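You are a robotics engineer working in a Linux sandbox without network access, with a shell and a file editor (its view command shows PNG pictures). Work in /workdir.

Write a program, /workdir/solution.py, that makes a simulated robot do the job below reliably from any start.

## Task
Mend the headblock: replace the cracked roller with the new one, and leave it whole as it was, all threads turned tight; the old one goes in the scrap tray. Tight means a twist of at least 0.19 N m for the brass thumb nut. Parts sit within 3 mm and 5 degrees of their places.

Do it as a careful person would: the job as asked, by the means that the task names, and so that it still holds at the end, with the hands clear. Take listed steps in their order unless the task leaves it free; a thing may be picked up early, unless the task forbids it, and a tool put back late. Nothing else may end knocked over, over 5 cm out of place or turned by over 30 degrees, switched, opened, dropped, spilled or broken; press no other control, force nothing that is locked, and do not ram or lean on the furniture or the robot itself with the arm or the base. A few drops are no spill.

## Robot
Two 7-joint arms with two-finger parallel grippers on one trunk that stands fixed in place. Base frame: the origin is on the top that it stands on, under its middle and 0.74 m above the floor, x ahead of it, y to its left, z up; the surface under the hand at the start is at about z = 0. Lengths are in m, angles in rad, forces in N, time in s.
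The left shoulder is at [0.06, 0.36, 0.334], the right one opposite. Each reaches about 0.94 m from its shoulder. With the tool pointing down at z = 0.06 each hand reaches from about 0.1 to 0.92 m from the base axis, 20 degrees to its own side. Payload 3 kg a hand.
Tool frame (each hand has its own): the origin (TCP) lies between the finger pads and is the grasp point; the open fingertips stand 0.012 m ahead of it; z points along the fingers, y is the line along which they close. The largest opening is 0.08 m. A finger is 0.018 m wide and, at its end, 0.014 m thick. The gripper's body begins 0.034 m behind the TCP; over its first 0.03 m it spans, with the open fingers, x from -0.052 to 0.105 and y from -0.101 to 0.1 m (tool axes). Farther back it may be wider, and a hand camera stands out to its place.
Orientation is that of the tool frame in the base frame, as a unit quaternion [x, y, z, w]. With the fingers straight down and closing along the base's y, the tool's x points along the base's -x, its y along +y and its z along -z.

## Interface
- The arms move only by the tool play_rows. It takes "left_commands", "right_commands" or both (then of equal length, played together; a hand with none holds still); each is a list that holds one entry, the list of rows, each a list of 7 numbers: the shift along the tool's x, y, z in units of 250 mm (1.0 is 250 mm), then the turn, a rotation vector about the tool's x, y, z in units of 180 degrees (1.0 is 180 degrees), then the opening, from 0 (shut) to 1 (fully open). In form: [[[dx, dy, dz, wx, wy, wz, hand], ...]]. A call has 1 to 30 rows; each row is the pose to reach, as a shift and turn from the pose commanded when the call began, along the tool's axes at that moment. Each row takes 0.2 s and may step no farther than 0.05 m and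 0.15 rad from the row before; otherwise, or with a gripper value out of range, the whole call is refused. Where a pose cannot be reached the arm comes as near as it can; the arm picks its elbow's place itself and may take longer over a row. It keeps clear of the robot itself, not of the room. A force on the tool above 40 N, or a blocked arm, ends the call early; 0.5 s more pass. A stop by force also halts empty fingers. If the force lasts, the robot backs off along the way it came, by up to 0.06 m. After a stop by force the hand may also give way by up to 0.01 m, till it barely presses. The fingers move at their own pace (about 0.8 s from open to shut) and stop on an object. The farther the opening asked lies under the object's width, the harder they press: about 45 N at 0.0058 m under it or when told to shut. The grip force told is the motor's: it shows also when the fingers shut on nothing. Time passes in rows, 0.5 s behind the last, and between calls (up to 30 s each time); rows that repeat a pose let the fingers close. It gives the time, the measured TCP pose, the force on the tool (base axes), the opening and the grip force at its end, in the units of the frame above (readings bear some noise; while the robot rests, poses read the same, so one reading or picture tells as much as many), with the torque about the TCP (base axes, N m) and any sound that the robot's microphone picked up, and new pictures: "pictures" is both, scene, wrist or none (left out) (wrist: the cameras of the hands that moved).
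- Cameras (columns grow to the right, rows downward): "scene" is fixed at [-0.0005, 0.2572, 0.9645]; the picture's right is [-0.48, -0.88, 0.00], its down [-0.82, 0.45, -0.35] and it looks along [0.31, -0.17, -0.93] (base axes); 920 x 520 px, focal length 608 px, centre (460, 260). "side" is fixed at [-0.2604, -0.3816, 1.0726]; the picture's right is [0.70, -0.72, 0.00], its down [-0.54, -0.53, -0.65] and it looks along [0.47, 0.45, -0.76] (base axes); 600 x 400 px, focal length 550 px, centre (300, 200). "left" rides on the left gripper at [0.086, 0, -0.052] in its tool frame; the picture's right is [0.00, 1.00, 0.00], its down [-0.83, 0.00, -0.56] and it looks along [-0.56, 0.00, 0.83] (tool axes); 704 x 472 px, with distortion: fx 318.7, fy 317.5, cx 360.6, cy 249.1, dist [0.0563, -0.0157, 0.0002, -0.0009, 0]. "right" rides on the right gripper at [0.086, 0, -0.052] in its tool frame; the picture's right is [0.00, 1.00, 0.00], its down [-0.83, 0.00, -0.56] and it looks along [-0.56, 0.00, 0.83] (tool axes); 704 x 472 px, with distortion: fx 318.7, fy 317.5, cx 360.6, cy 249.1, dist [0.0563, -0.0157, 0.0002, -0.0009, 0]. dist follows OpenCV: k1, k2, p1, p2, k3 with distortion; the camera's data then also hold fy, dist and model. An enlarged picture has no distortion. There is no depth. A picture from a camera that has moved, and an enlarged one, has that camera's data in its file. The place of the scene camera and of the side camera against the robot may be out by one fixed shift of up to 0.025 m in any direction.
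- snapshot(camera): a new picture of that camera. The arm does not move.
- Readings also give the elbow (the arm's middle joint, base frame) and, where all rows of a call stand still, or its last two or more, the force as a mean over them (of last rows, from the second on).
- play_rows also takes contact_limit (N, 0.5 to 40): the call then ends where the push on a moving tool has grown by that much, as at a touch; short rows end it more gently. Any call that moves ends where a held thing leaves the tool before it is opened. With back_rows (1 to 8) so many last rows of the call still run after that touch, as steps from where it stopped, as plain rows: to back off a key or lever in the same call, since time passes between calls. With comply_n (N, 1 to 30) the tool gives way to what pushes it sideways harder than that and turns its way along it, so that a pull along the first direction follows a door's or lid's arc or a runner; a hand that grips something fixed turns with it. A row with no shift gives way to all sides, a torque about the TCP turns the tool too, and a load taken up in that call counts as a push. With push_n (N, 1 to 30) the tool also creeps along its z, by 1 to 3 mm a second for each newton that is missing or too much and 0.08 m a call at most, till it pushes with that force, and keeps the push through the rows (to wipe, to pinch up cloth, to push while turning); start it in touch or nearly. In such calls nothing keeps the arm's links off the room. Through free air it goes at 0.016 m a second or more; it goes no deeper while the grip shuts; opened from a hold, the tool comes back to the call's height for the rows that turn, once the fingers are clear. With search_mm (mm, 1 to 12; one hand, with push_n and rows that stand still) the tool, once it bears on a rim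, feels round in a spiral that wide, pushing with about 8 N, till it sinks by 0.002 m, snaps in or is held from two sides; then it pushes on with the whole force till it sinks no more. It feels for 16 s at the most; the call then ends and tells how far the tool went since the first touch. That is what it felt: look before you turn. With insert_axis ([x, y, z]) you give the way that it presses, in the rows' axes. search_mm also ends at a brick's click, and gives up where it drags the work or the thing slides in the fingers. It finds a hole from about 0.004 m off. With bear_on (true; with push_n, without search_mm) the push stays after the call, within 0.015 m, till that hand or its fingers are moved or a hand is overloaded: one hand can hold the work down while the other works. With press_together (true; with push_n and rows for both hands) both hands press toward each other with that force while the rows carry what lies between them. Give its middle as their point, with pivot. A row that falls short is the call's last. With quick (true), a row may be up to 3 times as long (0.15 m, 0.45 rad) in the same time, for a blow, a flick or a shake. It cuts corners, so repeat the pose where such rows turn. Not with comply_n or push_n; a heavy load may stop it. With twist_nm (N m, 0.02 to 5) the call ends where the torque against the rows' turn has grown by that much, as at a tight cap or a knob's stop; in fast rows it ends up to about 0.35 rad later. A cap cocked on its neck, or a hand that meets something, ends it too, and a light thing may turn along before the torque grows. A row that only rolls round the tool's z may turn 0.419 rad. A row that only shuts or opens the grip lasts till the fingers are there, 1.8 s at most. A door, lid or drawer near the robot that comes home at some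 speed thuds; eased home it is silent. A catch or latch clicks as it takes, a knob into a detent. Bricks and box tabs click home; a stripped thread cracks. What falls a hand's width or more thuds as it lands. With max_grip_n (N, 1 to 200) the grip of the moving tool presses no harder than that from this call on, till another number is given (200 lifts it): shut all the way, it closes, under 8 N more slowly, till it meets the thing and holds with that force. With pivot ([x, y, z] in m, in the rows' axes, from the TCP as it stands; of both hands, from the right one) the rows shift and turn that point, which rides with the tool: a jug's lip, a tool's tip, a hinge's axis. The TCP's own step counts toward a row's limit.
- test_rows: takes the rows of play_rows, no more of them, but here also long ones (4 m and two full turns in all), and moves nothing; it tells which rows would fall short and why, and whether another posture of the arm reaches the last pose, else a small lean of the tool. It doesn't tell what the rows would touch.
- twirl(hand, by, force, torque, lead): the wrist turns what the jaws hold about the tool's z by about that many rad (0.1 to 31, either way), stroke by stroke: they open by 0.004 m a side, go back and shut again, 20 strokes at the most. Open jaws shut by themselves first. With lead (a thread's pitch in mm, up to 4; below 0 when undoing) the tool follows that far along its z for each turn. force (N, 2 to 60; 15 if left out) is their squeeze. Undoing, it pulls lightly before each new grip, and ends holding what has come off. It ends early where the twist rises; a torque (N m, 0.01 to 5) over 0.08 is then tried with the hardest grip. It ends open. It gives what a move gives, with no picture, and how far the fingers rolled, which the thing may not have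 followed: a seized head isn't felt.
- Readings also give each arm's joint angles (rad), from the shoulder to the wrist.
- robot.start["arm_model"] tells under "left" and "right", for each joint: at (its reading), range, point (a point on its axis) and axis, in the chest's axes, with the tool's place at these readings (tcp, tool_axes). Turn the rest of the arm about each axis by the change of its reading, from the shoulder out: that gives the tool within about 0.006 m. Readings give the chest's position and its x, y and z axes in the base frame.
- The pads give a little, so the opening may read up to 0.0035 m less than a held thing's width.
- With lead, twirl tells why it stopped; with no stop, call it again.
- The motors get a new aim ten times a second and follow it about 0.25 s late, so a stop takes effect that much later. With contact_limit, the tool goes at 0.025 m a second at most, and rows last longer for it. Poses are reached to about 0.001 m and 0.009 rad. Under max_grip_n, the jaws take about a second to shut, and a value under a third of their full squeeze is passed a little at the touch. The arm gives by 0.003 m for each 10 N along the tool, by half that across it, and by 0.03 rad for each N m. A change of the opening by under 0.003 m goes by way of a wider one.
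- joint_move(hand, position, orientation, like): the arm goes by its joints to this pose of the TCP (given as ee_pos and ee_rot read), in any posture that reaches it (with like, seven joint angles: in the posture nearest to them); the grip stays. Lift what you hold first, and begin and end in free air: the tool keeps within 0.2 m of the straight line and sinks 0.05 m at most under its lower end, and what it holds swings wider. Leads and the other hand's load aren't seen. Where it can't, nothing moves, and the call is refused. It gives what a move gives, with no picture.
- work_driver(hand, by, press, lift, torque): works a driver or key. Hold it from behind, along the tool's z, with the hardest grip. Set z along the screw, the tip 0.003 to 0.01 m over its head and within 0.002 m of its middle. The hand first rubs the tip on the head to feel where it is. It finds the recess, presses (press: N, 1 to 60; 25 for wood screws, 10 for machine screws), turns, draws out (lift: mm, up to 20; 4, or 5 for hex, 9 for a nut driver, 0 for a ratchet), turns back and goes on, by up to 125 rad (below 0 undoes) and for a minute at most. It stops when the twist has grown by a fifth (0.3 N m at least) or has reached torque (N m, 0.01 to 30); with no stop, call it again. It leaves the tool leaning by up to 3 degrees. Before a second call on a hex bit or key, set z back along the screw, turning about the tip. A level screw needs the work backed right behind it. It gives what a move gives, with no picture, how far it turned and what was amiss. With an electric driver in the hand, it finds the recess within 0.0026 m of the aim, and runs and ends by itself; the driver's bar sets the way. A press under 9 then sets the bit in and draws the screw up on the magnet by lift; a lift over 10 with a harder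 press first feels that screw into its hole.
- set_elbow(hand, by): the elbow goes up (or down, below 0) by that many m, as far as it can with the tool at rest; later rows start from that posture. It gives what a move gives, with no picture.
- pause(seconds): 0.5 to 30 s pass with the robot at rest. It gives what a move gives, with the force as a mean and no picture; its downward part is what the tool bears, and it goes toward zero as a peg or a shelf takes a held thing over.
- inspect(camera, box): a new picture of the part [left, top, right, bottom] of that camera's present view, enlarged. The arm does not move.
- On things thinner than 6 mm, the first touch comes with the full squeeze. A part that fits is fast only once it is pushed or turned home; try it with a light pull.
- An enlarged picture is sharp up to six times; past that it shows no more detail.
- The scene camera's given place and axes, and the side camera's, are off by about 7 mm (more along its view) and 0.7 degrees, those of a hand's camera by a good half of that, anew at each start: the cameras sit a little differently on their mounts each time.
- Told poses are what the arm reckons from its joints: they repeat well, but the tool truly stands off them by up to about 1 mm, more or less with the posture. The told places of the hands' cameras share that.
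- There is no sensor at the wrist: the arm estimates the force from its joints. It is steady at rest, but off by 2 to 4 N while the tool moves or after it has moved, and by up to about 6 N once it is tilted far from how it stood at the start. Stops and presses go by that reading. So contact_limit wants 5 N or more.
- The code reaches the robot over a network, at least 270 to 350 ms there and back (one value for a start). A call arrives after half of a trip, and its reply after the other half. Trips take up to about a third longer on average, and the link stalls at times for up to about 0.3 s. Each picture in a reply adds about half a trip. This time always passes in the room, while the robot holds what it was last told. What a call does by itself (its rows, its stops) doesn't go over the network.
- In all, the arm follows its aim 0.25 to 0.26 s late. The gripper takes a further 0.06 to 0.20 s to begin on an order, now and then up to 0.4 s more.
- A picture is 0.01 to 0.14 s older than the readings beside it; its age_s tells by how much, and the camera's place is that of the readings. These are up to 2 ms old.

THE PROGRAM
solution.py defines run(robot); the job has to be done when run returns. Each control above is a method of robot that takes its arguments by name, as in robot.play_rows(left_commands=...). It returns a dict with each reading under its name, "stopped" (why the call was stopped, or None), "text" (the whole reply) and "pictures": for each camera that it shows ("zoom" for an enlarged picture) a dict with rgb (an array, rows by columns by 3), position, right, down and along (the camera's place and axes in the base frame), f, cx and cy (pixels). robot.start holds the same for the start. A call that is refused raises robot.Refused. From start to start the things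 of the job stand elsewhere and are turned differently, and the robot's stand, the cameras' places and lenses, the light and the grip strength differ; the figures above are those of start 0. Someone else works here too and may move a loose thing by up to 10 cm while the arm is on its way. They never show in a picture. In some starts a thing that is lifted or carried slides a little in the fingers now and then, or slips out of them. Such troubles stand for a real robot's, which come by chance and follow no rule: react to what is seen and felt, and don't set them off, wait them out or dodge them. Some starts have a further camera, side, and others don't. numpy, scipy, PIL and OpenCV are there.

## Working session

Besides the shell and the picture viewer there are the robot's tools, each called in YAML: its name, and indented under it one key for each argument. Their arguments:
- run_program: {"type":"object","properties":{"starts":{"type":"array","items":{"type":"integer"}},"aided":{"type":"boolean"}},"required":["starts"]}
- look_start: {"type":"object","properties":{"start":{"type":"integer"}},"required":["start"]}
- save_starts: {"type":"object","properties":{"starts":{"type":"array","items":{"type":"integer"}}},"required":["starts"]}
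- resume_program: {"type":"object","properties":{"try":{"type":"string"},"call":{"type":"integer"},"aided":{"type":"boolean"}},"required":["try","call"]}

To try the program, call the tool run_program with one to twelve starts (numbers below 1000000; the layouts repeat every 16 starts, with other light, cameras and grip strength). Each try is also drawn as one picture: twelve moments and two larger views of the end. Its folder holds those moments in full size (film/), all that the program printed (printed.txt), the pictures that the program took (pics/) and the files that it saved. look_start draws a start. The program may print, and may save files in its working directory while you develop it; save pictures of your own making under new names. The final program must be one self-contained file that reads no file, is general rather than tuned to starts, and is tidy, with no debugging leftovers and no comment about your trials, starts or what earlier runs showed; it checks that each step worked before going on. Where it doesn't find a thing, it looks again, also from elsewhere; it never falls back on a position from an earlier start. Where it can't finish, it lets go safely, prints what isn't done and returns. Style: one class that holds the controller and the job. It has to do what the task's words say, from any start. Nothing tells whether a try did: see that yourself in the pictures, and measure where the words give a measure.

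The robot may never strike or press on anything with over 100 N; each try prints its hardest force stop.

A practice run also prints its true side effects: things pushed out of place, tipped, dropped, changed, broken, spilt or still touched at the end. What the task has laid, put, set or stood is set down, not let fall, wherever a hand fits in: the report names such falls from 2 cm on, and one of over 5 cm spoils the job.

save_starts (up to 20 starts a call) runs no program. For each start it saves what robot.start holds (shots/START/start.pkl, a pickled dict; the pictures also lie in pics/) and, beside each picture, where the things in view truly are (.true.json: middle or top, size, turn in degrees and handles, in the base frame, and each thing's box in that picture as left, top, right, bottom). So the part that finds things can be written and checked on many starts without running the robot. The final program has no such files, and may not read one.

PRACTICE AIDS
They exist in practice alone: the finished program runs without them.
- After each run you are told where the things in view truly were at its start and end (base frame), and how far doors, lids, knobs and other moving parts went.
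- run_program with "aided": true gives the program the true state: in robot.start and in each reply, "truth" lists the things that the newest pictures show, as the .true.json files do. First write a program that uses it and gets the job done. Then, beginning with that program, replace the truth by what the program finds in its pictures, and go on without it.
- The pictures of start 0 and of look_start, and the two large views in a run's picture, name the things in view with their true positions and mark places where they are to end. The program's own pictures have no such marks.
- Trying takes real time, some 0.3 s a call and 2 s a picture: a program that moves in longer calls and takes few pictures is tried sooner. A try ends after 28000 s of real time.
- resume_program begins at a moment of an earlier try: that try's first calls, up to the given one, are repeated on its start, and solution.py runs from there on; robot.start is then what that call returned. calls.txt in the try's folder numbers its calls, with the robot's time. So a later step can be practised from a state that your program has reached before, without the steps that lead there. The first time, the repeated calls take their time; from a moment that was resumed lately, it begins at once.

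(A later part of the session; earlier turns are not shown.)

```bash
        place = places[self.go(plans, tops).index]
        spot = placed(place[0], spun(place[1]))
        ground = carried(spot, slab(shape.half[0] + 0.004, shape.half[1] + 0.004, 0))
        for _ in range(3 if shows(self.look(), ground, shade) else 0):
            rest = self.resting(*place)
            self.shift(rest.at + 0.016 * UP, rest.axes)
            if self.lower(rest, 0.004, 0.003) < 0.003:
                self.release()
                self.shift(self.aim.at + 0.05 * UP)
                return True
            self.look()
        self.shift(at_height(self.aim.at, self.resting(*place).at[2] + 0.04))
        self.empty[over(ROOM[:, :, 0], shape, spot, 0.01), :2] = False
        return False

    def set_aside(self):
        part, yaws = self.held, np.radians(np.arange(0, 360, 30))
        for _ in range(4):
            if part is self.cover:
                places = self.free_places(COVER, yaws)
            else:
                places = [(point, yaw, cost) for point, _, cost in self.free_places(part.shape, [0.0]) for yaw in yaws]
            if places and self.put_down([(point, yaw, 0.0) for point, yaw, _ in places], [cost for _, _, cost in places], 'table'):
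                return
        raise Trouble(f'there is no room for the {part.name}')

    def recover(self, part):
        """Finds a part that was lost. Unless it has come to rest in its place, it is stood upright on the table."""
        for _ in range(5):
            views = self.look_around(part.pose.at)
            if not self.find_fallen(part, views, part.pose.at, 0.15):
                self.search(part)
                continue
            part.lost = False
            off = part.pose.at - carried(self.block, part.seat)
            self.note('fallen', part.name, part.pose.at, 'tilt %.0f' % np.degrees(tilt_of(part.pose)), self.true(part, part.pose))  # dev
            if np.hypot(*off[:2]) < 0.004 and off[2] < 0.002 + THREAD * (part.shape is NUT) and tilt_of(part.pose) < 0.1:
                part.seated, part.proud = True, max(off[2], 0.0) * (part.shape is NUT)
                return
            if self.stands_well(part) or part is self.old_roller and self.in_scrap_tray():
                return
            self.fetch(part)
            self.lift()
            self.set_aside()
            if not part.lost:
                return
        raise Trouble(f'the {part.name} does not stand upright')

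    # ------------------------------------------------------------ threads

    def roll(self, turn, rise=0.0, step=0.4, **limits):
        """Turns the hand about its own axis, anticlockwise from above; tells whether it got all the way."""
        count = int(np.ceil(abs(turn) / step))
        poses = [joined(self.aim, placed([0, 0, -share * rise], spun(-share * turn))) for share in np.arange(1, count + 1) / count]
        return self.play(poses, touching=True, **limits)

    def regrip(self, turn, axis):
        """Lets go of the nut, turns the hand by that much about the stud's axis and takes the nut again."""
        nut, count = self.held, int(np.ceil(abs(turn) / 0.4))
        start = self.grasp_pose(nut, placed(at_height(axis, NUT_SEAT + nut.proud), np.eye(3)), yaw_of(self.aim.axes))
        poses = [placed(start.at, spun(share * turn) @ start.axes) for share in np.arange(count + 1) / count]
        self.play([self.aim] + poses + [poses[-1]] * 2, [0.037] * (count + 3) + [0.0], touching=True)
        self.note('regrip', self.reading('gripper_width'), self.measured().at, self.reading('wrist_force'), self.reading('wrist_torque')[2])  # dev
        if not NUT.widths[0] < self.reading('gripper_width') < NUT.widths[1]:
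            raise Trouble('the fingers lost the nut')

    def seen_proud(self):
        """How far above its seat the nut in the fingers is seen to stand."""
        self.look()
        return joined(self.measured(), self.grip).at[2] - NUT_SEAT

    def is_free(self):
        """Tries with a light pull whether the nut has left its thread."""
        start, before = self.aim, self.measured().at[2]
        self.shift(start.at + 0.002 * UP, touching=True)
        self.note('pull', (self.measured().at[2] - before) * 1e3, self.reading('wrist_force'))  # dev
        if self.measured().at[2] - before > 0.0011:
            return True
        self.shift(start.at, touching=True)
        return False

    def unscrew(self, nut):
        """Undoes the nut, stroke by stroke, and ends holding it."""
        swing = self.fetch(nut, strokes=1)
        axis, undone, rise = self.aim.at, nut.pose.at[2] - NUT_SEAT, PITCH * swing / (2 * np.pi)
        for _ in range(int(3 * THREAD / rise)):
            nut.proud = np.clip(undone, 0, THREAD)
            if not self.roll(swing, min(THREAD - nut.proud, rise)):
                raise Trouble('the nut does not turn')
            undone += rise
            if undone > THREAD + 0.0008:
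                seen = self.seen_proud()
                self.note('proud', seen * 1e3)  # dev
                if seen < THREAD - 0.001:
                    undone = seen
                elif self.is_free():
                    nut.proud = THREAD
                    return
            nut.proud = np.clip(undone, 0, THREAD)
            self.regrip(-swing, axis)
        raise Trouble('the nut does not come off')

    def screw_tight(self, nut):
        """Turns the nut down until it is tight: the twist stays high, or the nut's corners force the jaws apart."""
        swing = self.fetch(nut, strokes=-1)
        axis, height, left = self.aim.at, nut.pose.at[2] - NUT_SEAT, swing
        idle, twists, narrowest = [self.reading('wrist_torque')[2]], None, self.reading('gripper_width')
        while height > -0.003:
            nut.proud = np.clip(height, 0, THREAD)
            if left < 0.04:
                self.regrip(swing, axis)
                idle.append(self.reading('wrist_torque')[2])
                left = swing
            before, feeling = yaw_of(self.aim.axes), twists is not None
            turn = min(left, 0.06) if feeling else left
            drop = min(nut.proud, PITCH * turn / (2 * np.pi))
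            whole = self.roll(-turn, -drop, 0.4 if height > 0.0013 else 0.15, **({} if feeling else {'twist_nm': 0.26}))
            if not whole:
                turn = np.clip((before - yaw_of(self.aim.axes) + 0.1) % (2 * np.pi) - 0.1, 0, turn)
            left, height = left - turn, height - PITCH * turn / (2 * np.pi)
            twist, width = self.reading('wrist_torque')[2] - np.median(idle), self.reading('gripper_width')
            self.note('turn', whole, 'h %.2f' % (height * 1e3), 'twist %.2f' % twist, 'base %.2f' % np.median(idle), feeling, width, self.reading('wrist_force'), [(t['centre'][2], t['yaw']) for t in self.state.get('truth', []) if 'nut' in t['name']])  # dev
            narrowest = min(narrowest, width)
            if feeling or not whole or twist > 0.26:
                twists = (twists or []) + [twist]
                if len(twists) > 2 and np.mean(twists[-3:]) > (0.2 if width > narrowest + 0.0007 else 0.33):
                    nut.proud = 0.0
                    return
                if len(twists) > 5 and np.mean(twists[-6:]) < 0.08:
                    twists = None
        raise Trouble('the nut does not get tight')

    # ------------------------------------------------------------ putting parts on their pins

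    def look_beside_cover(self):
        """A view of the open headblock past the cover in the hand."""
        tool = self.tool_for(self.seat_of(self.cover))
        poses = [[placed(at_height(tool.at, height) + aside * tool.axes[:, 1], tool.axes)]
                 for aside in (-0.1, 0.1) for height in (0.12, 0.15)]
        tops = self.tops()
        self.go(self.plans(poses, [0, 0.003] * 2, tops, 0.05), tops)
        return self.look()

    def hover_over_seat(self, part):
        """Brings the held part over its seat. Returns the pose that it is to have there, measured afresh."""
        for _ in range(4):
            views = [self.look_beside_cover()] if part is self.cover else []
            if views and not self.find_block(views):
                break
            planned, seat = self.block, self.seat_of(part)
            yaws = [bearing_of(seat)] if part is self.cover else self.yaws_for(part, seat, True)
            tool, _ = self.approach([self.tool_for(placed(seat.at, spun(yaw))) for yaw in yaws], part, 0.05)
            yaw = bearing_of(joined(tool, self.grip))
            views.append(self.look())
            if not self.find_block(views, 0.003 if part is self.cover else 0.14):
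                break
            turn = wrapped(bearing_of(self.block) - bearing_of(planned))
            if apart(self.block.at, planned.at) > 0.008 or abs(turn) > 0.1:
                continue
            seat = self.seat_of(part)
            if part.shape is not NUT:
                return seat if part is self.cover else placed(seat.at, spun(yaw + turn))
            stud = refined(views, STUD, placed(at_height(seat.at, 0), np.eye(3)), 0.0015)
            self.note('stud', 'q %.2f' % stud.quality, stud.at, (stud.at - seat.at)[:2] * 1e3)  # dev
            return placed(at_height(stud.at if stud.quality > 0.4 else seat.at, seat.at[2]), spun(yaw))
        raise Trouble(f'the seat of the {part.name} does not show')

    def mount_part(self, part):
        """Lowers the held part over its pin or pins, a little to the side if it catches, and lets go of it there."""
        seat = self.hover_over_seat(part)
        clear = {NUT_SEAT: 0.0065, COVER_SEAT: 0.016, ROLLER_SEAT: 0.026}[part.seat[2]] + 0.01
        for offset in PECKS:
            goal = self.tool_for(placed(seat.at + offset, seat.axes))
            self.shift(goal.at + clear * UP, goal.axes)
            gap = self.lower(goal, 0.004, 0.003)
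            if gap > 0.0025:
                before = self.grip.at[2]
                self.look()
                gap -= self.grip.at[2] - before
            if abs(gap) < 0.0025:
                self.record()  # dev
                self.release(0.008)
                part.seated = True
                return
            self.shift(at_height(self.aim.at, goal.at[2] + clear), step=0.008, touching=True)
        raise Trouble(f'the {part.name} does not go on')

    def check_seated(self, part):
        """Backs away from the part and makes sure by eye that it sits on its seat."""
        views = []
        for rise in (0.04, 0.08):
            self.shift(self.aim.at + rise * UP)
            views.append(self.look())
        seat = self.seat_of(part)
        found = refined(views, part.shape, seat, 0.002, 0.003, 0.01 * (part is self.cover), 0.02)
        self.note('seated', part.name, 'q %.2f' % found.quality, (found.at - seat.at) * 1e3, 'tilt %.1f' % np.degrees(tilt_of(found)), self.true(part, found))  # dev
        if found.quality < 0.4 or abs(found.at[2] - seat.at[2]) > 0.0018:
            part.pose, part.seated, part.lost = seat, False, True
            raise Trouble(f'the {part.name} does not sit right')

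    # ------------------------------------------------------------ the steps of the job

    def take_off(self, part):
        if part.seated:
            self.unscrew(part) if part.shape is NUT else self.fetch(part)
            self.lift()
            self.set_aside()

    def find_open_block(self):
        if not self.find_block([self.look_down_on(self.block.at, 0.18)]):
            self.search(self.old_roller)

    def find_scrap_tray(self):
        """Finds the scrap tray; returns a view of it from above."""
        for stations in (None,) if self.held else (None, STATIONS, MORE_STATIONS):
            if stations:
                self.survey(stations)
            if self.scrap_tray:
                view = self.look_down_on(self.scrap_tray.at, 0.13 if self.held else 0.18)
                found = self.sight([view], SCRAP_TRAY, self.scrap_tray.at, 0.14, np.radians(np.arange(0, 180, 8)), 0.2)
                if found and found[0].colour > 0.65:
                    self.scrap_tray = found[0]
                    return view
        raise Trouble('the scrap tray is not to be seen')

    def in_scrap_tray(self):
        pose = self.old_roller.pose
        return self.scrap_tray and over(pose.at, SCRAP_TRAY, self.scrap_tray, -0.008) and pose.at[2] < 0.026

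    def is_scrapped(self):
        """Looks into the scrap tray; tells whether the cracked roller lies in it."""
        roller, views = self.old_roller, [self.find_scrap_tray()]
        if roller.seated:
            return False
        found = self.find_upright(roller, views, self.scrap_tray.at, 0.06) or self.find_fallen(roller, views, self.scrap_tray.at, 0.06)
        return found and self.in_scrap_tray()

    def scrap_old_roller(self):
        if self.is_scrapped():
            return
        self.fetch(self.old_roller)
        self.lift()
        self.find_scrap_tray()
        spots = np.array([(x, y, TRAY_FLOOR) for x, y in ((0, 0), (-0.02, 0), (0.02, 0), (0, -0.015), (0, 0.015))])
        places = [(spot, yaw, lean) for spot in carried(self.scrap_tray, spots)
                  for yaw in np.radians(np.arange(0, 360, 30)) for lean in (0, 0.2, 0.4)]
        costs = [0.1 * apart(spot, self.scrap_tray.at) + 0.02 * lean for spot, _, lean in places]
        if not self.put_down(places, costs, 'red') or not self.is_scrapped():
            raise Trouble('the cracked roller is not in the scrap tray')

    def put_on(self, part):
        if not part.seated:
            self.fetch(part)
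            self.lift()
            self.mount_part(part)
            if part.shape is not NUT:
                self.check_seated(part)

    def do_up(self, nut):
        self.put_on(nut)
        self.screw_tight(nut)
        self.release()
        self.check_seated(nut)

    def let_go(self):
        """Sets down what the hand carries and gets the hand clear."""
        if self.held and not self.held.seated:
            try:
                self.shift(self.aim.at + 0.03 * UP, step=0.005, contact_limit=9)
                self.set_aside()
            except Trouble as trouble:
                print(f'While setting down: {trouble}.')
        if self.held:
            part = self.held
            if not part.seated:
                self.lower(placed(at_height(self.aim.at, FINGERTIP), self.aim.axes))
            self.release()
            part.lost = not part.seated
        if self.openings[self.hand] == 0 and self.reading('gripper_width') > 0.003:
            self.set_jaws(min(self.reading('gripper_width') + 0.01, FULL_OPENING))
        self.shift(at_height(self.aim.at, max(self.aim.at[2], 0.16)))

    def attempt(self, name, step, *arguments):
        """Does a step, starting it afresh after a trouble; tells whether it got done."""
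        for _ in range(8):
            try:
                self.note('STEP', name)  # dev
                for part in self.parts:
                    if part.lost:
                        self.recover(part)
                step(*arguments)
                return True
            except Trouble as trouble:
                print(f'{name}: {trouble}.')
                self.note('TROUBLE', trouble)  # dev
                self.let_go()
        return False

    def mend(self):
        steps = [('find the headblock', self.prepare),
                 ('take off the first nut', self.take_off, self.nuts[0]),
                 ('take off the second nut', self.take_off, self.nuts[1]),
                 ('take off the cover', self.take_off, self.cover),
                 ('look into the headblock', self.find_open_block),
                 ('put the cracked roller in the scrap tray', self.scrap_old_roller),
                 ('put the new roller on', self.put_on, self.new_roller),
                 ('put the cover on', self.put_on, self.cover),
                 ('do up the first nut', self.do_up, self.nuts[0]),
                 ('do up the second nut', self.do_up, self.nuts[1]),
                 ('see that the cracked roller is still in the tray', self.scrap_old_roller)]
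        self.park('left')
        while steps and self.attempt(*steps[0]):
            steps.pop(0)
        self.let_go()
        print('Not done: ' + '; '.join(step[0] for step in steps) if steps else 'The headblock is mended.')
EOF
python3 - <<'EOF'
def edit(p,*pairs):
    s=open(p).read()
    for a,b in pairs:
        assert s.count(a)==1,(a,s.count(a)); s=s.replace(a,b)
    open(p,'w').write(s)
edit('/workdir/dev/a_geom.py',("from types import","from contextlib import suppress\nfrom types import"))
edit('/workdir/dev/c_motion.py',("\n\n\nclass Trouble","\nCALIBRATION_STATIONS = [(0, 0.21, 0), (0, 0.125, 0.025), (60, 0.15, 0), (120, 0.14, 0.01), (180, 0.125, 0.025), (180, 0.2, 0)]\n\n\nclass Trouble"),("plans[:4]:","plans[:6]:"))
edit('/workdir/dev/b_vision.py',("def over(points",'''def depth_of(shape, axes):
    """How far a part with these axes reaches down below its middle."""
    return np.hypot(*axes[2, :2] * shape.half[:2]) + abs(axes[2, 2]) * shape.half[2]


def over(points'''),("def seen_empty(",'''def shows(view, points, shade):
    """Whether the points that the view takes in have that shade, nearly all."""
    pixels = project(view, points)
    clear = sampled(view.clear, pixels) > 0.99
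    return np.sum(sampled(view.shades[shade], pixels)[clear] < 0.3) <= 0.2 * clear.sum()


def seen_empty('''))
edit('/workdir/dev/e_dev.py',("if part.name in thing['name'] and","if thing['name'].endswith(part.name) and"))
EOF
cat >> dev/lib.py <<'EOF'
def states(d):
    out=[]
    with open(d+'/states.pkl','rb') as f:
        while True:
            try: out.append(pickle.load(f))
            except EOFError: return out
EOF
cat > dev/ed.py <<'EOF'
def edit(p,*pairs):
    p='/workdir/dev/'+p+'.py'; s=open(p).read()
    for a,b in pairs:
        assert s.count(a)==1,(a,s.count(a)); s=s.replace(a,b)
    open(p,'w').write(s)
def between(p,a,b,new):
    p='/workdir/dev/'+p+'.py'; s=open(p).read()
    assert s.count(a)==1,(a,s.count(a)); i=s.index(a); j=s.index(b,i+1)
    open(p,'w').write(s[:i]+new+s[j:])
EOF
python3 dev/build.py; cat > dev/undef.py <<'EOF'
import ast,builtins,sys
src=open('/workdir/solution.py').read(); t=ast.parse(src)
stored={n.id for n in ast.walk(t) if isinstance(n,ast.Name) and isinstance(n.ctx,ast.Store)}|{n.name for n in ast.walk(t) if isinstance(n,(ast.FunctionDef,ast.ClassDef))}|{a.arg for n in ast.walk(t) if isinstance(n,ast.arguments) for a in n.args+n.kwonlyargs+[x for x in (n.vararg,n.kwarg) if x]}|{(a.asname or a.name) for n in ast.walk(t) if isinstance(n,(ast.Import,ast.ImportFrom)) for a in n.names}|{n.name for n in ast.walk(t) if isinstance(n,ast.ExceptHandler)}
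used={n.id for n in ast.walk(t) if isinstance(n,ast.Name) and isinstance(n.ctx,ast.Load)}
print('undefined',used-stored-set(dir(builtins)))
meth={n.name for c in t.body if isinstance(c,ast.ClassDef) for n in c.body if isinstance(n,ast.FunctionDef)}
attr=[n for n in ast.walk(t) if isinstance(n,ast.Attribute) and isinstance(n.value,ast.Name) and n.value.id=='self']
print('no attr',{n.attr for n in attr if isinstance(n.ctx,ast.Load)}-meth-{n.attr for n in attr if isinstance(n.ctx,ast.Store)})
print('unused methods',meth-{n.attr for n in attr})
top={n.name for n in t.body if isinstance(n,(ast.FunctionDef,ast.ClassDef))}|{x.id for n in t.body if isinstance(n,ast.Assign) for y in n.targets for x in ast.walk(y) if isinstance(x,ast.Name)}
print('unused',top-used)
EOF
python3 dev/undef.py; python3 -c "exec(open('solution.py').read()); print(len(NUT.tilts), len(NEW_ROLLER.tilts))"; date
```

```text
1577 lines
undefined set()
no attr {'__dict__'}
unused methods {'__init__', 'mend'}
unused {'run'}
46 29
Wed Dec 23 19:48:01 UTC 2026
```

run_program:
  starts: [0,5,1,2]
  aided: true

```text
start 0: the program ran to its end; ended at 615 s after 304 calls; force stops 0; side effects: none; picture: runs/016_start0/film.png
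truly, at the start (base frame, m): headblock middle [0.311, 0.155, 0.035], turned -96.0 degrees; new roller middle [0.209, 0.159, 0.01], turned -91.0 degrees; head cover middle [0.311, 0.155, 0.053], turned -96.0 degrees; brass thumb nut middle [0.319, 0.233, 0.065], turned -96.0 degrees; brass thumb nut middle [0.303, 0.078, 0.065], turned -96.0 degrees; cracked roller middle [0.296, 0.121, 0.034], turned -96.0 degrees; scrap tray top [0.183, -0.045, 0.004], turned -176.0 degrees; headblock leaflet middle [0.501, 0.133, 0.133], turned -88.0 degrees; green tile block middle [0.51, 0.46, 0.048], turned 89.0 degrees; green tour shirt middle [0.293, 0.591, 0.032], its own corners (two of the hem, then the upper outer ends) [[0.214, 0.587, 0.001], [0.286, 0.595, 0.001], [0.342, 0.493, 0.001], [0.238, 0.668, 0.001]], the middle of its top edge [0.377, 0.569, 0.005], 20% lying open; step three key middle [0.477, 0.789, 0.123], slid to -0.0 (shut 0.0, open 0.003); step two key middle [0.435, 0.789, 0.123], slid to -0.0 (shut 0.0, open 0.003); step four key middle [0.519, 0.789, 0.123], slid to -0.0 (shut 0.0, open 0.003); step one key middle [0.393, 0.789, 0.123], slid to -0.0 (shut 0.0, open 0.003); step five key middle [0.561, 0.789, 0.123], slid to -0.0 (shut 0.0, open 0.003); step six key middle [0.603, 0.789, 0.123], slid to -0.0 (shut 0.0, open 0.003)
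truly, at the end (base frame, m): headblock middle [0.312, 0.154, 0.035], turned -96.0 degrees; new roller middle [0.297, 0.119, 0.034], turned -117.0 degrees; head cover middle [0.312, 0.155, 0.052], turned -96.0 degrees; brass thumb nut middle [0.304, 0.077, 0.065], turned -7.0 degrees; brass thumb nut middle [0.32, 0.232, 0.065], turned 35.0 degrees; cracked roller middle [0.183, -0.043, 0.014], turned -85.0 degrees; scrap tray top [0.183, -0.045, 0.004], turned -176.0 degrees; scrap tray middle [0.183, -0.045, 0.014], turned -176.0 degrees; red tour shirt middle [0.287, -0.369, 0.032], its own corners (two of the hem, then the upper outer ends) [[0.366, -0.365, 0.001], [0.294, -0.373, 0.001], [0.238, -0.271, 0.001], [0.342, -0.446, 0.001]], the middle of its top edge [0.203, -0.347, 0.005], 20% lying open; headblock leaflet middle [0.501, 0.133, 0.133], turned -88.0 degrees; green spares tray middle [0.22, 0.361, 0.006], turned -78.0 degrees; green tile block middle [0.51, 0.46, 0.048], turned 89.0 degrees; step five key middle [0.561, 0.789, 0.123], slid to -0.0 (shut 0.0, open 0.003); step six key middle [0.603, 0.789, 0.123], slid to -0.0 (shut 0.0, open 0.003)
truly, parts that move: step three key slides from 0 (shut) to 3 (open) mm: -0 at the start, -0 to -0 on the way, -0 at the end; step two key slides from 0 (shut) to 3 (open) mm: -0 at the start, -0 to -0 on the way, -0 at the end; step four key slides from 0 (shut) to 3 (open) mm: -0 at the start, -0 to -0 on the way, -0 at the end; step one key slides from 0 (shut) to 3 (open) mm: -0 at the start, -0 to -0 on the way, -0 at the end; step five key slides from 0 (shut) to 3 (open) mm: -0 at the start, -0 to -0 on the way, -0 at the end; step six key slides from 0 (shut) to 3 (open) mm: -0 at the start, -0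 to -0 on the way, -0 at the end
The headblock is mended.

start 5: the program ran to its end; ended at 709 s after 443 calls; force stops 19, the hardest at 47 N; side effects: none; picture: runs/016_start5/film.png
truly, at the start (base frame, m): headblock middle [0.216, 0.125, 0.035], turned -92.0 degrees; new roller middle [0.228, 0.34, 0.014], turned 18.0 degrees; head cover middle [0.216, 0.125, 0.053], turned -92.0 degrees; brass thumb nut middle [0.218, 0.203, 0.065], turned -92.0 degrees; brass thumb nut middle [0.214, 0.047, 0.065], turned -92.0 degrees; cracked roller middle [0.203, 0.089, 0.034], turned -92.0 degrees; scrap tray top [0.229, -0.088, 0.004], turned -65.0 degrees; headblock leaflet middle [0.463, 0.12, 0.133], turned -84.0 degrees; green tour shirt middle [0.343, 0.591, 0.032], its own corners (two of the hem, then the upper outer ends) [[0.264, 0.587, 0.001], [0.336, 0.595, 0.001], [0.392, 0.493, 0.001], [0.288, 0.668, 0.001]], the middle of its top edge [0.427, 0.569, 0.005], 20% lying open; green tile block middle [0.56, 0.46, 0.048], turned 89.0 degrees; step one key middle [0.443, 0.789, 0.123], slid to -0.0 (shut 0.0, open 0.003); step two key middle [0.485, 0.789, 0.123], slid to -0.0 (shut 0.0, open 0.003); step three key middle [0.527, 0.789, 0.123], slid to -0.0 (shut 0.0, open 0.003); step four key middle [0.569, 0.789, 0.123], slid to -0.0 (shut 0.0, open 0.003); scrap tray middle [0.229, -0.088, 0.014], turned -65.0 degrees; fifth c synthesiser key middle [0.275, 0.795, 0.124], turned to -0.0 degrees (shut 0.0, open 4.0)
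truly, at the end (base frame, m): headblock middle [0.284, 0.174, 0.035], turned -88.0 degrees; new roller middle [0.274, 0.137, 0.034], turned 45.0 degrees; head cover middle [0.284, 0.174, 0.053], turned -88.0 degrees; brass thumb nut middle [0.201, 0.131, 0.007], turned -23.0 degrees; brass thumb nut middle [0.321, -0.01, 0.007], turned -112.0 degrees; cracked roller middle [0.229, -0.087, 0.014], turned -85.0 degrees; scrap tray top [0.229, -0.088, 0.004], turned -65.0 degrees; scrap tray middle [0.229, -0.088, 0.014], turned -65.0 degrees; headblock leaflet middle [0.469, 0.117, 0.133], turned -82.0 degrees; green spares tray middle [0.267, 0.344, 0.006], turned -88.0 degrees; green tile block middle [0.56, 0.46, 0.048], turned 89.0 degrees; step four key middle [0.569, 0.789, 0.123], slid to -0.0 (shut 0.0, open 0.003)
truly, parts that move: step one key slides from 0 (shut) to 3 (open) mm: -0 at the start, -0 to -0 on the way, -0 at the end; step two key slides from 0 (shut) to 3 (open) mm: -0 at the start, -0 to -0 on the way, -0 at the end; step three key slides from 0 (shut) to 3 (open) mm: -0 at the start, -0 to -0 on the way, -0 at the end; step four key slides from 0 (shut) to 3 (open) mm: -0 at the start, -0 to -0 on the way, -0 at the end; fifth c synthesiser key turns from 0 (shut) to 4 (open) degrees: -0 at the start, -0 to -0 on the way, -0 at the end; fourth b synthesiser key turns from 0 (shut) to 4 (open) degrees: -0 at the start, -0 to -0 on the way, -0 at the end
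do up the first nut: the seat of the nut does not show.
While setting down: the arm finds no way there.
do up the first nut: the arm finds no way there.
do up the first nut: the seat of the nut does not show.
do up the first nut: the seat of the nut does not show.
do up the first nut: the seat of the nut does not show.
do up the first nut: the seat of the nut does not show.
do up the first nut: the seat of the nut does not show.
do up the first nut: the seat of the nut does not show.
Not done: do up the first nut; do up the second nut; see that the cracked roller is still in the tray

start 1: the program ran to its end; ended at 1035 s after 498 calls; force stops 0; side effects: none; picture: runs/016_start1/film.png
truly, at the start (base frame, m): headblock middle [0.308, 0.093, 0.035], turned -122.0 degrees; new roller middle [0.303, 0.262, 0.01], turned -50.0 degrees; head cover middle [0.308, 0.093, 0.053], turned -122.0 degrees; brass thumb nut middle [0.35, 0.159, 0.065], turned -122.0 degrees; brass thumb nut middle [0.267, 0.027, 0.065], turned -122.0 degrees; cracked roller middle [0.279, 0.069, 0.034], turned -122.0 degrees; scrap tray top [0.308, -0.149, 0.004], turned -90.0 degrees; green tile block middle [0.56, 0.46, 0.048], turned 89.0 degrees; headblock leaflet middle [0.544, 0.193, 0.133], turned -97.0 degrees; green spares tray middle [0.304, 0.376, 0.006], turned -94.0 degrees; green tour shirt middle [0.343, 0.591, 0.032], its own corners (two of the hem, then the upper outer ends) [[0.264, 0.587, 0.001], [0.336, 0.595, 0.001], [0.392, 0.493, 0.001], [0.288, 0.668, 0.001]], the middle of its top edge [0.427, 0.569, 0.005], 20% lying open
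truly, at the end (base frame, m): headblock middle [0.308, 0.092, 0.035], turned -123.0 degrees; new roller middle [0.279, 0.068, 0.034], turned 10.0 degrees; head cover middle [0.308, 0.093, 0.052], turned -123.0 degrees; brass thumb nut middle [0.266, 0.026, 0.065], turned -124.0 degrees; brass thumb nut middle [0.351, 0.157, 0.065], turned 98.0 degrees; cracked roller middle [0.309, -0.148, 0.014], turned -115.0 degrees; scrap tray top [0.308, -0.149, 0.004], turned -90.0 degrees; scrap tray middle [0.308, -0.149, 0.014], turned -90.0 degrees; red tour shirt middle [0.337, -0.369, 0.032], its own corners (two of the hem, then the upper outer ends) [[0.416, -0.365, 0.001], [0.344, -0.373, 0.001], [0.288, -0.271, 0.001], [0.392, -0.446, 0.001]], the middle of its top edge [0.253, -0.347, 0.005], 20% lying open; red pedal lead middle [0.305, -0.491, -0.009]; yellow pedal lead middle [0.305, -0.507, -0.009]; green pedal lead middle [0.305, -0.523, -0.009]; headblock leaflet middle [0.55, 0.191, 0.133], turned -95.0 degrees; blue pedal lead middle [0.305, -0.54, -0.009]; green tile block middle [0.56, 0.46, 0.048], turned 89.0 degrees
take off the first nut: the nut does not come off.
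The headblock is mended.

start 2: the program ran to its end; ended at 659 s after 391 calls; force stops 0; side effects: tile green1 was pushed out of place; picture: runs/016_start2/film.png
truly, at the start (base frame, m): headblock middle [0.366, 0.168, 0.035], turned -88.0 degrees; new roller middle [0.256, 0.208, 0.01], turned -175.0 degrees; head cover middle [0.366, 0.168, 0.053], turned -88.0 degrees; brass thumb nut middle [0.363, 0.246, 0.065], turned -88.0 degrees; brass thumb nut middle [0.369, 0.09, 0.065], turned -88.0 degrees; cracked roller middle [0.356, 0.131, 0.034], turned -88.0 degrees; scrap tray top [0.288, -0.103, 0.004], turned 72.0 degrees; green tile block middle [0.56, 0.46, 0.048], turned 89.0 degrees; headblock leaflet middle [0.538, 0.107, 0.133], turned -90.0 degrees; green tour shirt middle [0.343, 0.591, 0.032], its own corners (two of the hem, then the upper outer ends) [[0.264, 0.587, 0.001], [0.336, 0.595, 0.001], [0.392, 0.493, 0.001], [0.288, 0.668, 0.001]], the middle of its top edge [0.427, 0.569, 0.005], 20% lying open; green spares tray middle [0.296, 0.38, 0.006], turned -82.0 degrees; step two key middle [0.485, 0.789, 0.123], slid to -0.0 (shut 0.0, open 0.003); step eight key middle [0.737, 0.789, 0.123], slid to -0.0 (shut 0.0, open 0.003)
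truly, at the end (base frame, m): headblock middle [0.344, 0.174, 0.035], turned -99.0 degrees; new roller middle [0.327, 0.14, 0.034], turned 179.0 degrees; head cover middle [0.181, 0.011, 0.006], turned -150.0 degrees; brass thumb nut middle [0.18, 0.171, 0.007], turned 83.0 degrees; brass thumb nut middle [0.188, 0.091, 0.007], turned 174.0 degrees; cracked roller middle [0.29, -0.103, 0.014], turned -86.0 degrees; scrap tray top [0.288, -0.103, 0.004], turned 72.0 degrees; scrap tray middle [0.288, -0.103, 0.014], turned 72.0 degrees; green spares tray middle [0.296, 0.38, 0.006], turned -82.0 degrees; red tour shirt middle [0.337, -0.369, 0.032], its own corners (two of the hem, then the upper outer ends) [[0.416, -0.365, 0.001], [0.344, -0.373, 0.001], [0.288, -0.271, 0.001], [0.392, -0.446, 0.001]], the middle of its top edge [0.253, -0.347, 0.005], 20% lying open; green tile block middle [0.577, 0.48, 0.048], turned 55.0 degrees; step four key middle [0.569, 0.789, 0.123], slid to -0.0 (shut 0.0, open 0.003); step five key middle [0.611, 0.789, 0.123], slid to -0.0 (shut 0.0, open 0.003)
truly, parts that move: step two key slides from 0 (shut) to 3 (open) mm: -0 at the start, -0 to -0 on the way, -0 at the end; step eight key slides from 0 (shut) to 3 (open) mm: -0 at the start, -0 to -0 on the way, -0 at the end; step four key slides from 0 (shut) to 3 (open) mm: -0 at the start, -0 to -0 on the way, -0 at the end; step five key slides from 0 (shut) to 3 (open) mm: -0 at the start, -0 to -0 on the way, -0 at the end
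put the cover on: the seat of the cover does not show.
put the cover on: the seat of the cover does not show.
put the cover on: the seat of the cover does not show.
put the cover on: the seat of the cover does not show.
put the cover on: the seat of the cover does not show.
put the cover on: the seat of the cover does not show.
put the cover on: the seat of the cover does not show.
put the cover on: the seat of the cover does not show.
Not done: put the cover on; do up the first nut; do up the second nut; see that the cracked roller is still in the tray
```

```bash
cd /workdir; grep -v -E " (look|sight|regrip) " runs/016_start0/log.txt | sed 's/stopped in row/row/; s/(right hand): the force on the tool changed by as much as was asked; the commanded pose now lies on the row.s line, as far along as the tool got/contact/' | cut -c1-170
```

```text
3.8 STEP find the headblock
15.5 plan 0 margin 0.152 room 0.126 [0.3163 0.1501 0.21  ] yaw -6
21.8 plan 0 margin 0.141 room 0.044 [0.3296 0.1483 0.125 ] yaw -6
24.2 plan 0 margin 0.143 room 0.080 [0.3047 0.1498 0.15  ] yaw 54
27.9 plan 0 margin 0.141 room 0.066 [0.3082 0.1563 0.14  ] yaw 114
31.3 plan 0 margin 0.137 room 0.044 [0.2936 0.1547 0.125 ] yaw 174
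34.8 plan 0 margin 0.149 room 0.116 [0.3174 0.16   0.2   ] yaw 174
37.1 mount [ 0.0832  0.036  -0.0195] [5.481  4.5166 4.7667] [0.9283 0.8713 0.8855 0.8197 0.9224 0.9253] [0.3111 0.1557 0.    ]
37.1 STEP take off the first nut
37.1 plan 1 margin 0.059 room 0.034 [0.3187 0.2333 0.0725] yaw 22
44.9 block q 0.93 [ 0.3114  0.1558 -0.0002] [ 0.3505  0.1547 -0.2222] turn 0.02 true off [  0.4   0.8 -35.2]
47.0 fetch nut q 0.91 [0.3185 0.2334 0.0658] [-0.4604 -0.0684  0.7925] true off [-0.5  0.4  0.8]
50.4 lower gap 0.1 off [ 0.7 -0.5] [-1.4  0.3  0.3]
51.9 width 0.0242 45.0 [-3.6  0.7 -0.1]
115.7 grip nut q 0.99 [ 0.3006  0.7886  0.0447  0.0133 -0.1204  0.    ] w 0.0242 true off [0.3 0.6 0.3]
115.7 proud 6.349353526372087
117.3 pull 0.7000000000000062 [-0.2  0.3 -2.1]
126.9 grip nut q 1.00 [ 0.4231 -0.2352 -0.143   0.0008 -0.0388  0.    ] w 0.0242 true off [-0.1  0.7  0.2]
126.9 proud 6.187716275714808
128.4 pull 0.899999999999998 [-0.7 -0.9 -1. ]
137.7 grip nut q 1.00 [-0.1596  0.0746 -1.0807  0.0053  0.566  -0.    ] w 0.0246 true off [0.  0.8 0.9]
137.7 proud 6.873074476923466
139.3 pull 1.799999999999996 [-0.8  1.5 -1.9]
141.3 plan 32 margin 0.070 room 0.029 [0.1393 0.13   0.0177] yaw -120
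144.3 grip nut q 0.95 [ 0.1971 -0.2144  0.4052 -0.0017 -0.4065 -0.    ] w 0.0246 true off [ 0.2 -0.4 -0.2]
148.3 stop row 7 contact [0.1398 0.1299 0.014 ] [0.1393 0.1297 0.0101] [-1.4 -1.2  0.3]
148.3 lower gap -0.1 off [0.5 0.2] [-1.4 -1.2  0.3]
150.8 STEP take off the second nut
150.8 plan 15 margin 0.071 room 0.044 [0.3039 0.0782 0.0725] yaw -22
160.1 block q 0.94 [ 0.311   0.1554 -0.0003] [-0.4325 -0.4141 -0.304 ] turn 0.04 true off [  0.    0.4 -35.3]
162.0 fetch nut q 0.86 [0.3034 0.078  0.0651] [-0.1856  0.2121  0.1172] true off [-0.6 -0.   0.1]
165.5 lower gap -0.2 off [-0.5 -0.5] [-1.1  0.   0.9]
166.9 width 0.0242 45.2 [-1.8 -1.9  3.1]
238.5 grip nut q 0.95 [ 0.5241  0.3779  0.3596  0.0106 -0.6045  0.0001] w 0.0242 true off [-0.5  0.3 -0.1]
238.5 proud 5.858078970777725
240.1 pull 1.5000000000000013 [-2.4 -2.5 -1.3]
242.1 plan 40 margin 0.034 room 0.032 [0.1402 0.2104 0.0189] yaw 120
246.9 grip nut q 0.99 [ 0.5513 -0.6675 -0.5386 -0.0146  0.2127 -0.0001] w 0.0242 true off [ 0.3 -0.5  0.9]
250.8 stop row 7 contact [0.1393 0.2105 0.0152] [0.1394 0.2105 0.0104] [-1.3  0.4  1.1]
250.8 lower gap 0.8 off [-0.1  0. ] [-1.3  0.4  1.1]
253.3 STEP take off the cover
253.3 plan 0 margin 0.137 room 0.009 [0.311  0.1554 0.061 ] yaw 85
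255.7 block q 0.88 [ 0.3108  0.1537 -0.0002] [-0.2386 -1.6737 -0.1882] turn -0.03 true off [ -0.2  -1.3 -35.2]
257.8 fetch cover q 0.95 [0.3108 0.1546 0.0522] [ 0.0068  0.8468 -0.2924] true off [-0.2  0.6 -0.8]
261.2 lower gap 0.5 off [0.  0.6] [-2.4 -0.1 -0.3]
262.9 width 0.0495 35.7 [-2.7  0.2  0.1]
264.9 plan 25 margin 0.040 room 0.019 [ 0.34   -0.1494  0.0187] yaw 90
268.7 grip cover q 0.80 [ 0.1409 -0.2817 -0.4393  0.0083 -0.0839 -0.0028] w 0.0495 true off [ 0.5 -0.3  0. ]
272.6 stop row 7 contact [ 0.3402 -0.1494  0.0139] [ 0.3397 -0.1492  0.0103] [-0.6  0.2 -1.5]
272.6 lower gap -0.4 off [ 0.5 -0.2] [-0.6  0.2 -1.5]
275.1 plan 9 margin 0.147 room 0.117 [0.3108 0.1537 0.18  ] yaw 90
278.2 block q 0.69 [ 0.311   0.155  -0.0002] [ 0.2201  1.2328 -0.1569] turn -179.93 true off [ -0.   -0.  -35.2]
278.2 STEP put the cracked roller in the scrap tray
278.2 plan 9 margin 0.029 room 0.140 [ 0.1837 -0.0436  0.18  ] yaw 90
281.6 plan 3 margin 0.139 room 0.005 [0.2956 0.1203 0.0445] yaw 140
284.9 block q 0.57 [ 0.3102  0.1552 -0.0003] [-0.7534  0.2634 -0.3153] turn -0.24 true off [ -0.8   0.2 -35.3]
287.1 fetch cracked roller q 0.77 [0.2954 0.12   0.0341] [ 0.6529 -0.5802  0.0674] true off [-0.6  0.   0.1]
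290.5 lower gap -0.1 off [0.2 0.2] [-2.4  0.6 -0.1]
292.2 width 0.0312 34.9 [-2.6  0.8 -0.2]
294.2 plan 15 margin 0.027 room 0.087 [ 0.1825 -0.0454  0.13  ] yaw 150
296.9 grip cracked roller q 0.81 [ 0.073   0.0609 -0.5122 -0.003  -0.2836 -0.    ] w 0.0312 true off [-0.2 -0.5  0.3]
296.9 plan 15 margin 0.031 room 0.004 [ 0.1834 -0.043   0.0282] yaw 150
300.0 grip cracked roller q 0.75 [ 0.1514 -0.4556  0.1849  0.002  -0.0792  0.    ] w 0.0312 true off [0.4 0.3 0.4]
303.9 stop row 7 contact [ 0.1829 -0.0427  0.0243] [ 0.1831 -0.0433  0.0203] [-1.9  0.2  0.6]
303.9 lower gap -0.0 off [-0.2  0.6] [-1.9  0.2  0.6]
307.0 plan 15 margin 0.030 room 0.140 [ 0.1835 -0.0431  0.18  ] yaw 150
309.4 STEP put the new roller on
309.4 plan 0 margin 0.072 room 0.017 [0.2084 0.1595 0.0205] yaw -0
317.8 fetch new roller q 0.92 [0.2093 0.1595 0.0099] [ 0.0286 -0.0365 -0.1186] true off [ 0.3  0.5 -0.1]
321.2 lower gap -0.7 off [0.2 0.2] [-1.1  0.5 -0.8]
322.9 width 0.0312 35.8 [-0.8  0.5 -1.2]
324.9 plan 2 margin 0.047 room 0.001 [0.295  0.1205 0.0438] yaw -26
326.9 grip new roller q 0.95 [-0.1355  0.3305  0.0944  0.0003 -0.1931  0.    ] w 0.0312 true off [ 0.   0.7 -0.4]
326.9 block q 0.54 [0.3115 0.155  0.0001] [ 1.2953 -0.2723  0.0951] turn 0.20 true off [  0.5  -0.  -34.9]
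331.1 stop row 7 contact [0.296 0.12  0.067] [0.2962 0.1199 0.0399] [-0.4 -0.7 -1.9]
331.1 lower gap 23.1 off [-0.2  0.1] [-0.4 -0.7 -1.9]
331.1 grip new roller q 0.94 [ 0.2136 -0.0202 -0.1652  0.0019  0.0219  0.    ] w 0.0312 true off [-0.3  0.5  0.3]
337.6 stop row 14 contact [0.2962 0.1196 0.0447] [0.2964 0.1198 0.0397] [-2.   0.3 -2. ]
337.6 lower gap 1.0 off [-0.2 -0.2] [-2.   0.3 -2. ]
342.4 seated new roller q 0.90 [-0.2159 -0.2247 -0.1497] tilt 0.1 true off [-0.1  0.  -0.1]
342.4 STEP put the cover on
342.4 plan 0 margin 0.031 room 0.017 [ 0.3405 -0.1502  0.0136] yaw 90
349.0 fetch cover q 0.96 [ 0.3404 -0.1495  0.0049] [-0.1347  0.3324 -0.4063] true off [ 0.4  0.5 -1.1]
352.5 lower gap -0.3 off [-0.   0.1] [-0.9 -0.9 -0.9]
354.1 width 0.0495 36.0 [-0.8 -0.2 -0.8]
356.1 plan 2 margin 0.100 room 0.076 [0.212  0.1646 0.12  ] yaw 84
359.6 grip cover q 0.42 [ 0.1728 -0.1099 -1.6628 -0.0005 -0.5015 -0.0179] w 0.0495 true off [-1.2  0.   1.4]
359.6 block q 0.40 [ 0.3115  0.1555 -0.0002] [-0.0439  0.5662 -0.2193] turn -0.58 true off [  0.5   0.5 -35.2]
359.6 plan 0 margin 0.135 room -0.019 [0.3115 0.1556 0.0609] yaw 84
362.7 grip cover q 0.87 [ 0.4031 -0.4932 -0.8922  0.0402 -0.1533  0.1502] w 0.0495 true off [-0.1 -0.2  0.7]
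362.7 block q 0.43 [0.311  0.1553 0.0002] [-0.4494 -0.206   0.201 ] turn -0.02 true off [  0.    0.3 -34.8]
367.8 stop row 11 contact [0.3108 0.156  0.0606] [0.3106 0.1559 0.056 ] [-0.4 -2.1 -2.3]
367.8 lower gap 0.6 off [0.2 0.1] [-0.4 -2.1 -2.3]
371.9 seated cover q 0.96 [-0.0986  0.4269 -0.3014] tilt 0.2 true off [-0.1  0.7 -0.8]
371.9 STEP do up the first nut
371.9 plan 4 margin 0.031 room 0.021 [0.1405 0.1302 0.0144] yaw 90
376.8 fetch nut q 0.95 [0.1401 0.1301 0.0076] [ 0.0063 -0.1396  0.4456] true off [0.1 0.1 0.6]
380.2 lower gap -0.0 off [ 0.3 -0.3] [-0.9  0.6 -1. ]
381.8 width 0.0257 34.2 [-0.9  0.6 -0.9]
383.9 plan 4 margin 0.128 room -0.006 [0.3027 0.0775 0.0783] yaw 90
386.7 grip nut q 0.96 [ 0.0575 -0.2388  0.4922 -0.0059 -0.0648 -0.    ] w 0.0246 true off [ 0.2  0.  -0.3]
386.7 block q 0.62 [ 0.3109  0.1556 -0.0001] [-0.1313  0.3105 -0.1024] turn 0.06 true off [ -0.1   0.6 -35.1]
386.7 stud q 0.74 [0.3033 0.0769 0.0001] [ 0.5828 -1.1665]
390.7 stop row 7 contact [0.3031 0.0765 0.0791] [0.303  0.0767 0.0748] [-1.  -0.2  0.3]
390.7 lower gap 0.3 off [ 0.1 -0.2] [-1.  -0.2  0.3]
392.4 plan 10 margin 0.068 room 0.053 [0.3027 0.0781 0.0783] yaw -135
397.6 block q 0.83 [ 0.311   0.1543 -0.0001] [ 0.0798 -1.2847 -0.1392] turn 0.24 true off [ -0.    0.3 -35.1]
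399.5 fetch nut q 0.95 [0.3037 0.077  0.0714] [0.6314 0.2469 0.6033] true off [-0.3 -0.   0.4]
402.9 lower gap 0.1 off [0.5 0.4] [-0.9  0.9 -1. ]
404.6 width 0.0246 35.3 [ 0.2  3.4 -0.6]
409.0 turn True h 5.65 twist 0.17 base 0.10 False 0.0246 [-3.6  1.4 -1. ] [(0.07, 113.0), (0.007, 53.0)]
417.7 turn True h 4.90 twist -0.06 base 0.17 False 0.0246 [-1.5  0.5 -1. ] [(0.069, -158.0), (0.007, 53.0)]
426.2 turn True h 4.15 twist -0.06 base 0.16 False 0.0246 [-0.7 -0.1  1.9] [(0.069, -68.0), (0.007, 53.0)]
434.5 turn True h 3.40 twist 0.06 base 0.13 False 0.0246 [-0.3  0.6 -0.5] [(0.068, 22.0), (0.007, 53.0)]
443.4 turn True h 2.65 twist -0.01 base 0.16 False 0.0246 [-1.2  0.4 -1.5] [(0.067, 112.0), (0.007, 53.0)]
451.9 turn True h 1.90 twist -0.03 base 0.15 False 0.0246 [-1.3 -0.2 -0.6] [(0.066, -158.0), (0.007, 53.0)]
460.2 turn True h 1.15 twist 0.00 base 0.13 False 0.0246 [-0.5  0.7 -2. ] [(0.066, -68.0), (0.007, 53.0)]
473.9 turn True h 0.40 twist 0.14 base 0.15 False 0.0246 [-1.2  1.2 -2. ] [(0.065, 23.0), (0.007, 53.0)]
480.6 stop row 4 (right hand): the torque grew by the amount asked; the commanded pose is now the measured one [0.3042 0.0769 0.073 ] [0.3037 0.077  0.0725] [-1.3  1.7 -2
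480.6 turn False h 0.34 twist -0.20 base 0.13 False 0.0246 [-1.3  1.7 -2.8] [(0.065, 1.0), (0.007, 53.0)]
481.7 turn True h 0.33 twist 0.32 base 0.13 True 0.0246 [ 1.6  2.2 -2.8] [(0.065, -1.0), (0.007, 53.0)]
482.7 turn True h 0.32 twist 0.34 base 0.13 True 0.0246 [ 0.7  0.9 -2.2] [(0.065, -4.0), (0.007, 53.0)]
483.8 turn True h 0.31 twist 0.39 base 0.13 True 0.0246 [ 1.   1.1 -1.9] [(0.065, -7.0), (0.007, 53.0)]
488.0 seated nut q 0.92 [ 1.6998 -0.3014  0.6969] tilt 0.1 true off [0.8 0.4 0.7]
488.0 STEP do up the second nut
488.0 plan 6 margin 0.032 room 0.033 [0.1399 0.21   0.0153] yaw 135
493.4 fetch nut q 0.95 [0.14   0.2106 0.0069] [ 0.2952 -0.1233  0.0815] true off [-0.   0.6 -0.1]
497.0 lower gap 0.2 off [0.  0.4] [-1.3 -0.1 -0.6]
498.6 width 0.0257 34.2 [-1.3 -0.9 -1.7]
500.7 plan 6 margin 0.119 room -0.006 [0.3188 0.232  0.0786] yaw 135
502.9 grip nut q 0.98 [-0.2625 -0.0014  3.2293 -0.      1.5297  0.    ] w 0.0246 true off [ 0.4 -0.8  0.8]
502.9 block q 0.87 [ 0.3116  0.1551 -0.0003] [ 0.5672  0.8028 -0.2977] turn 0.18 true off [ -0.4   1.1 -35.3]
502.9 stud q 0.70 [ 0.3188  0.2322 -0.    ] [-0.449  -0.5462]
506.7 stop row 6 contact [0.3189 0.2317 0.089 ] [0.3191 0.2319 0.0778] [-0.4 -1.1  0.1]
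506.7 lower gap 7.2 off [-0.2 -0.2] [-0.4 -1.1  0.1]
506.7 grip nut q 0.97 [-0.0134 -0.29    0.4486 -0.0085 -0.3459  0.0002] w 0.0246 true off [-0.2 -0.7  0.5]
511.7 stop row 7 contact [0.3191 0.231  0.0831] [0.3189 0.2317 0.0783] [-1.4  0.3  0.4]
511.7 lower gap 0.8 off [ 0.2 -0.7] [-1.4  0.3  0.4]
513.0 plan 10 margin 0.034 room 0.037 [0.3192 0.2328 0.0783] yaw -135
517.1 block q 0.69 [0.3116 0.1542 0.    ] [ 0.0192 -0.966   0.0497] turn 0.51 true off [  0.6   0.2 -35. ]
519.3 fetch nut q 0.96 [0.3185 0.232  0.0711] [-0.0364  0.1403  0.2932] true off [-0.5  0.   0.1]
522.7 lower gap -0.4 off [ 0.4 -0. ] [-1.1 -0.4 -0.5]
524.6 width 0.0246 35.4 [-0.9 -0.5 -0.8]
527.9 turn True h 5.34 twist 0.02 base 0.23 False 0.0246 [-1.6  0.5 -1.9] [(0.065, -7.0), (0.07, 158.0)]
536.4 turn True h 4.59 twist -0.21 base 0.19 False 0.0246 [-1.9  1.2 -1. ] [(0.065, -7.0), (0.069, -112.0)]
545.3 turn True h 3.84 twist -0.04 base 0.15 False 0.0246 [-2.  -0.1 -1.1] [(0.065, -7.0), (0.069, -22.0)]
553.8 turn True h 3.09 twist 0.03 base 0.15 False 0.0246 [-2.4  1.9 -1.6] [(0.065, -7.0), (0.068, 68.0)]
562.3 turn True h 2.34 twist 0.04 base 0.15 False 0.0246 [-3.  -1.4 -0.3] [(0.065, -7.0), (0.067, 157.0)]
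571.0 turn True h 1.59 twist 0.01 base 0.16 False 0.0246 [ 1.7 -2.   0.2] [(0.065, -7.0), (0.066, -112.0)]
579.5 turn True h 0.84 twist -0.12 base 0.15 False 0.0246 [-2.5 -0.1 -0.9] [(0.065, -7.0), (0.066, -22.0)]
595.6 turn True h 0.09 twist 0.03 base 0.15 False 0.0246 [-1.9 -0.4 -1.6] [(0.065, -7.0), (0.065, 68.0)]
602.6 stop row 5 (right hand): the torque grew by the amount asked; the commanded pose is now the measured one [0.3186 0.2322 0.0719] [0.3185 0.232  0.0725] [-1.1 -2.5  1
602.6 turn False h 0.02 twist -0.31 base 0.15 False 0.0246 [-1.1 -2.5  1.3] [(0.065, -7.0), (0.065, 43.0)]
603.6 turn True h 0.01 twist 0.32 base 0.15 True 0.0246 [-1.3 -1.1  1.1] [(0.065, -7.0), (0.065, 42.0)]
604.7 turn True h 0.01 twist 0.55 base 0.15 True 0.0246 [-0.8  1.8  0. ] [(0.065, -7.0), (0.065, 39.0)]
605.7 turn True h -0.00 twist 0.40 base 0.15 True 0.0246 [-0.9  0.4 -1.2] [(0.065, -7.0), (0.065, 36.0)]
609.8 seated nut q 0.93 [0.9585 0.0851 0.4188] tilt 0.4 true off [-0.5 -0.1  0.4]
609.8 STEP see that the cracked roller is still in the tray
609.8 plan 18 margin 0.028 room 0.140 [ 0.1813 -0.0447  0.18  ] yaw 180
```

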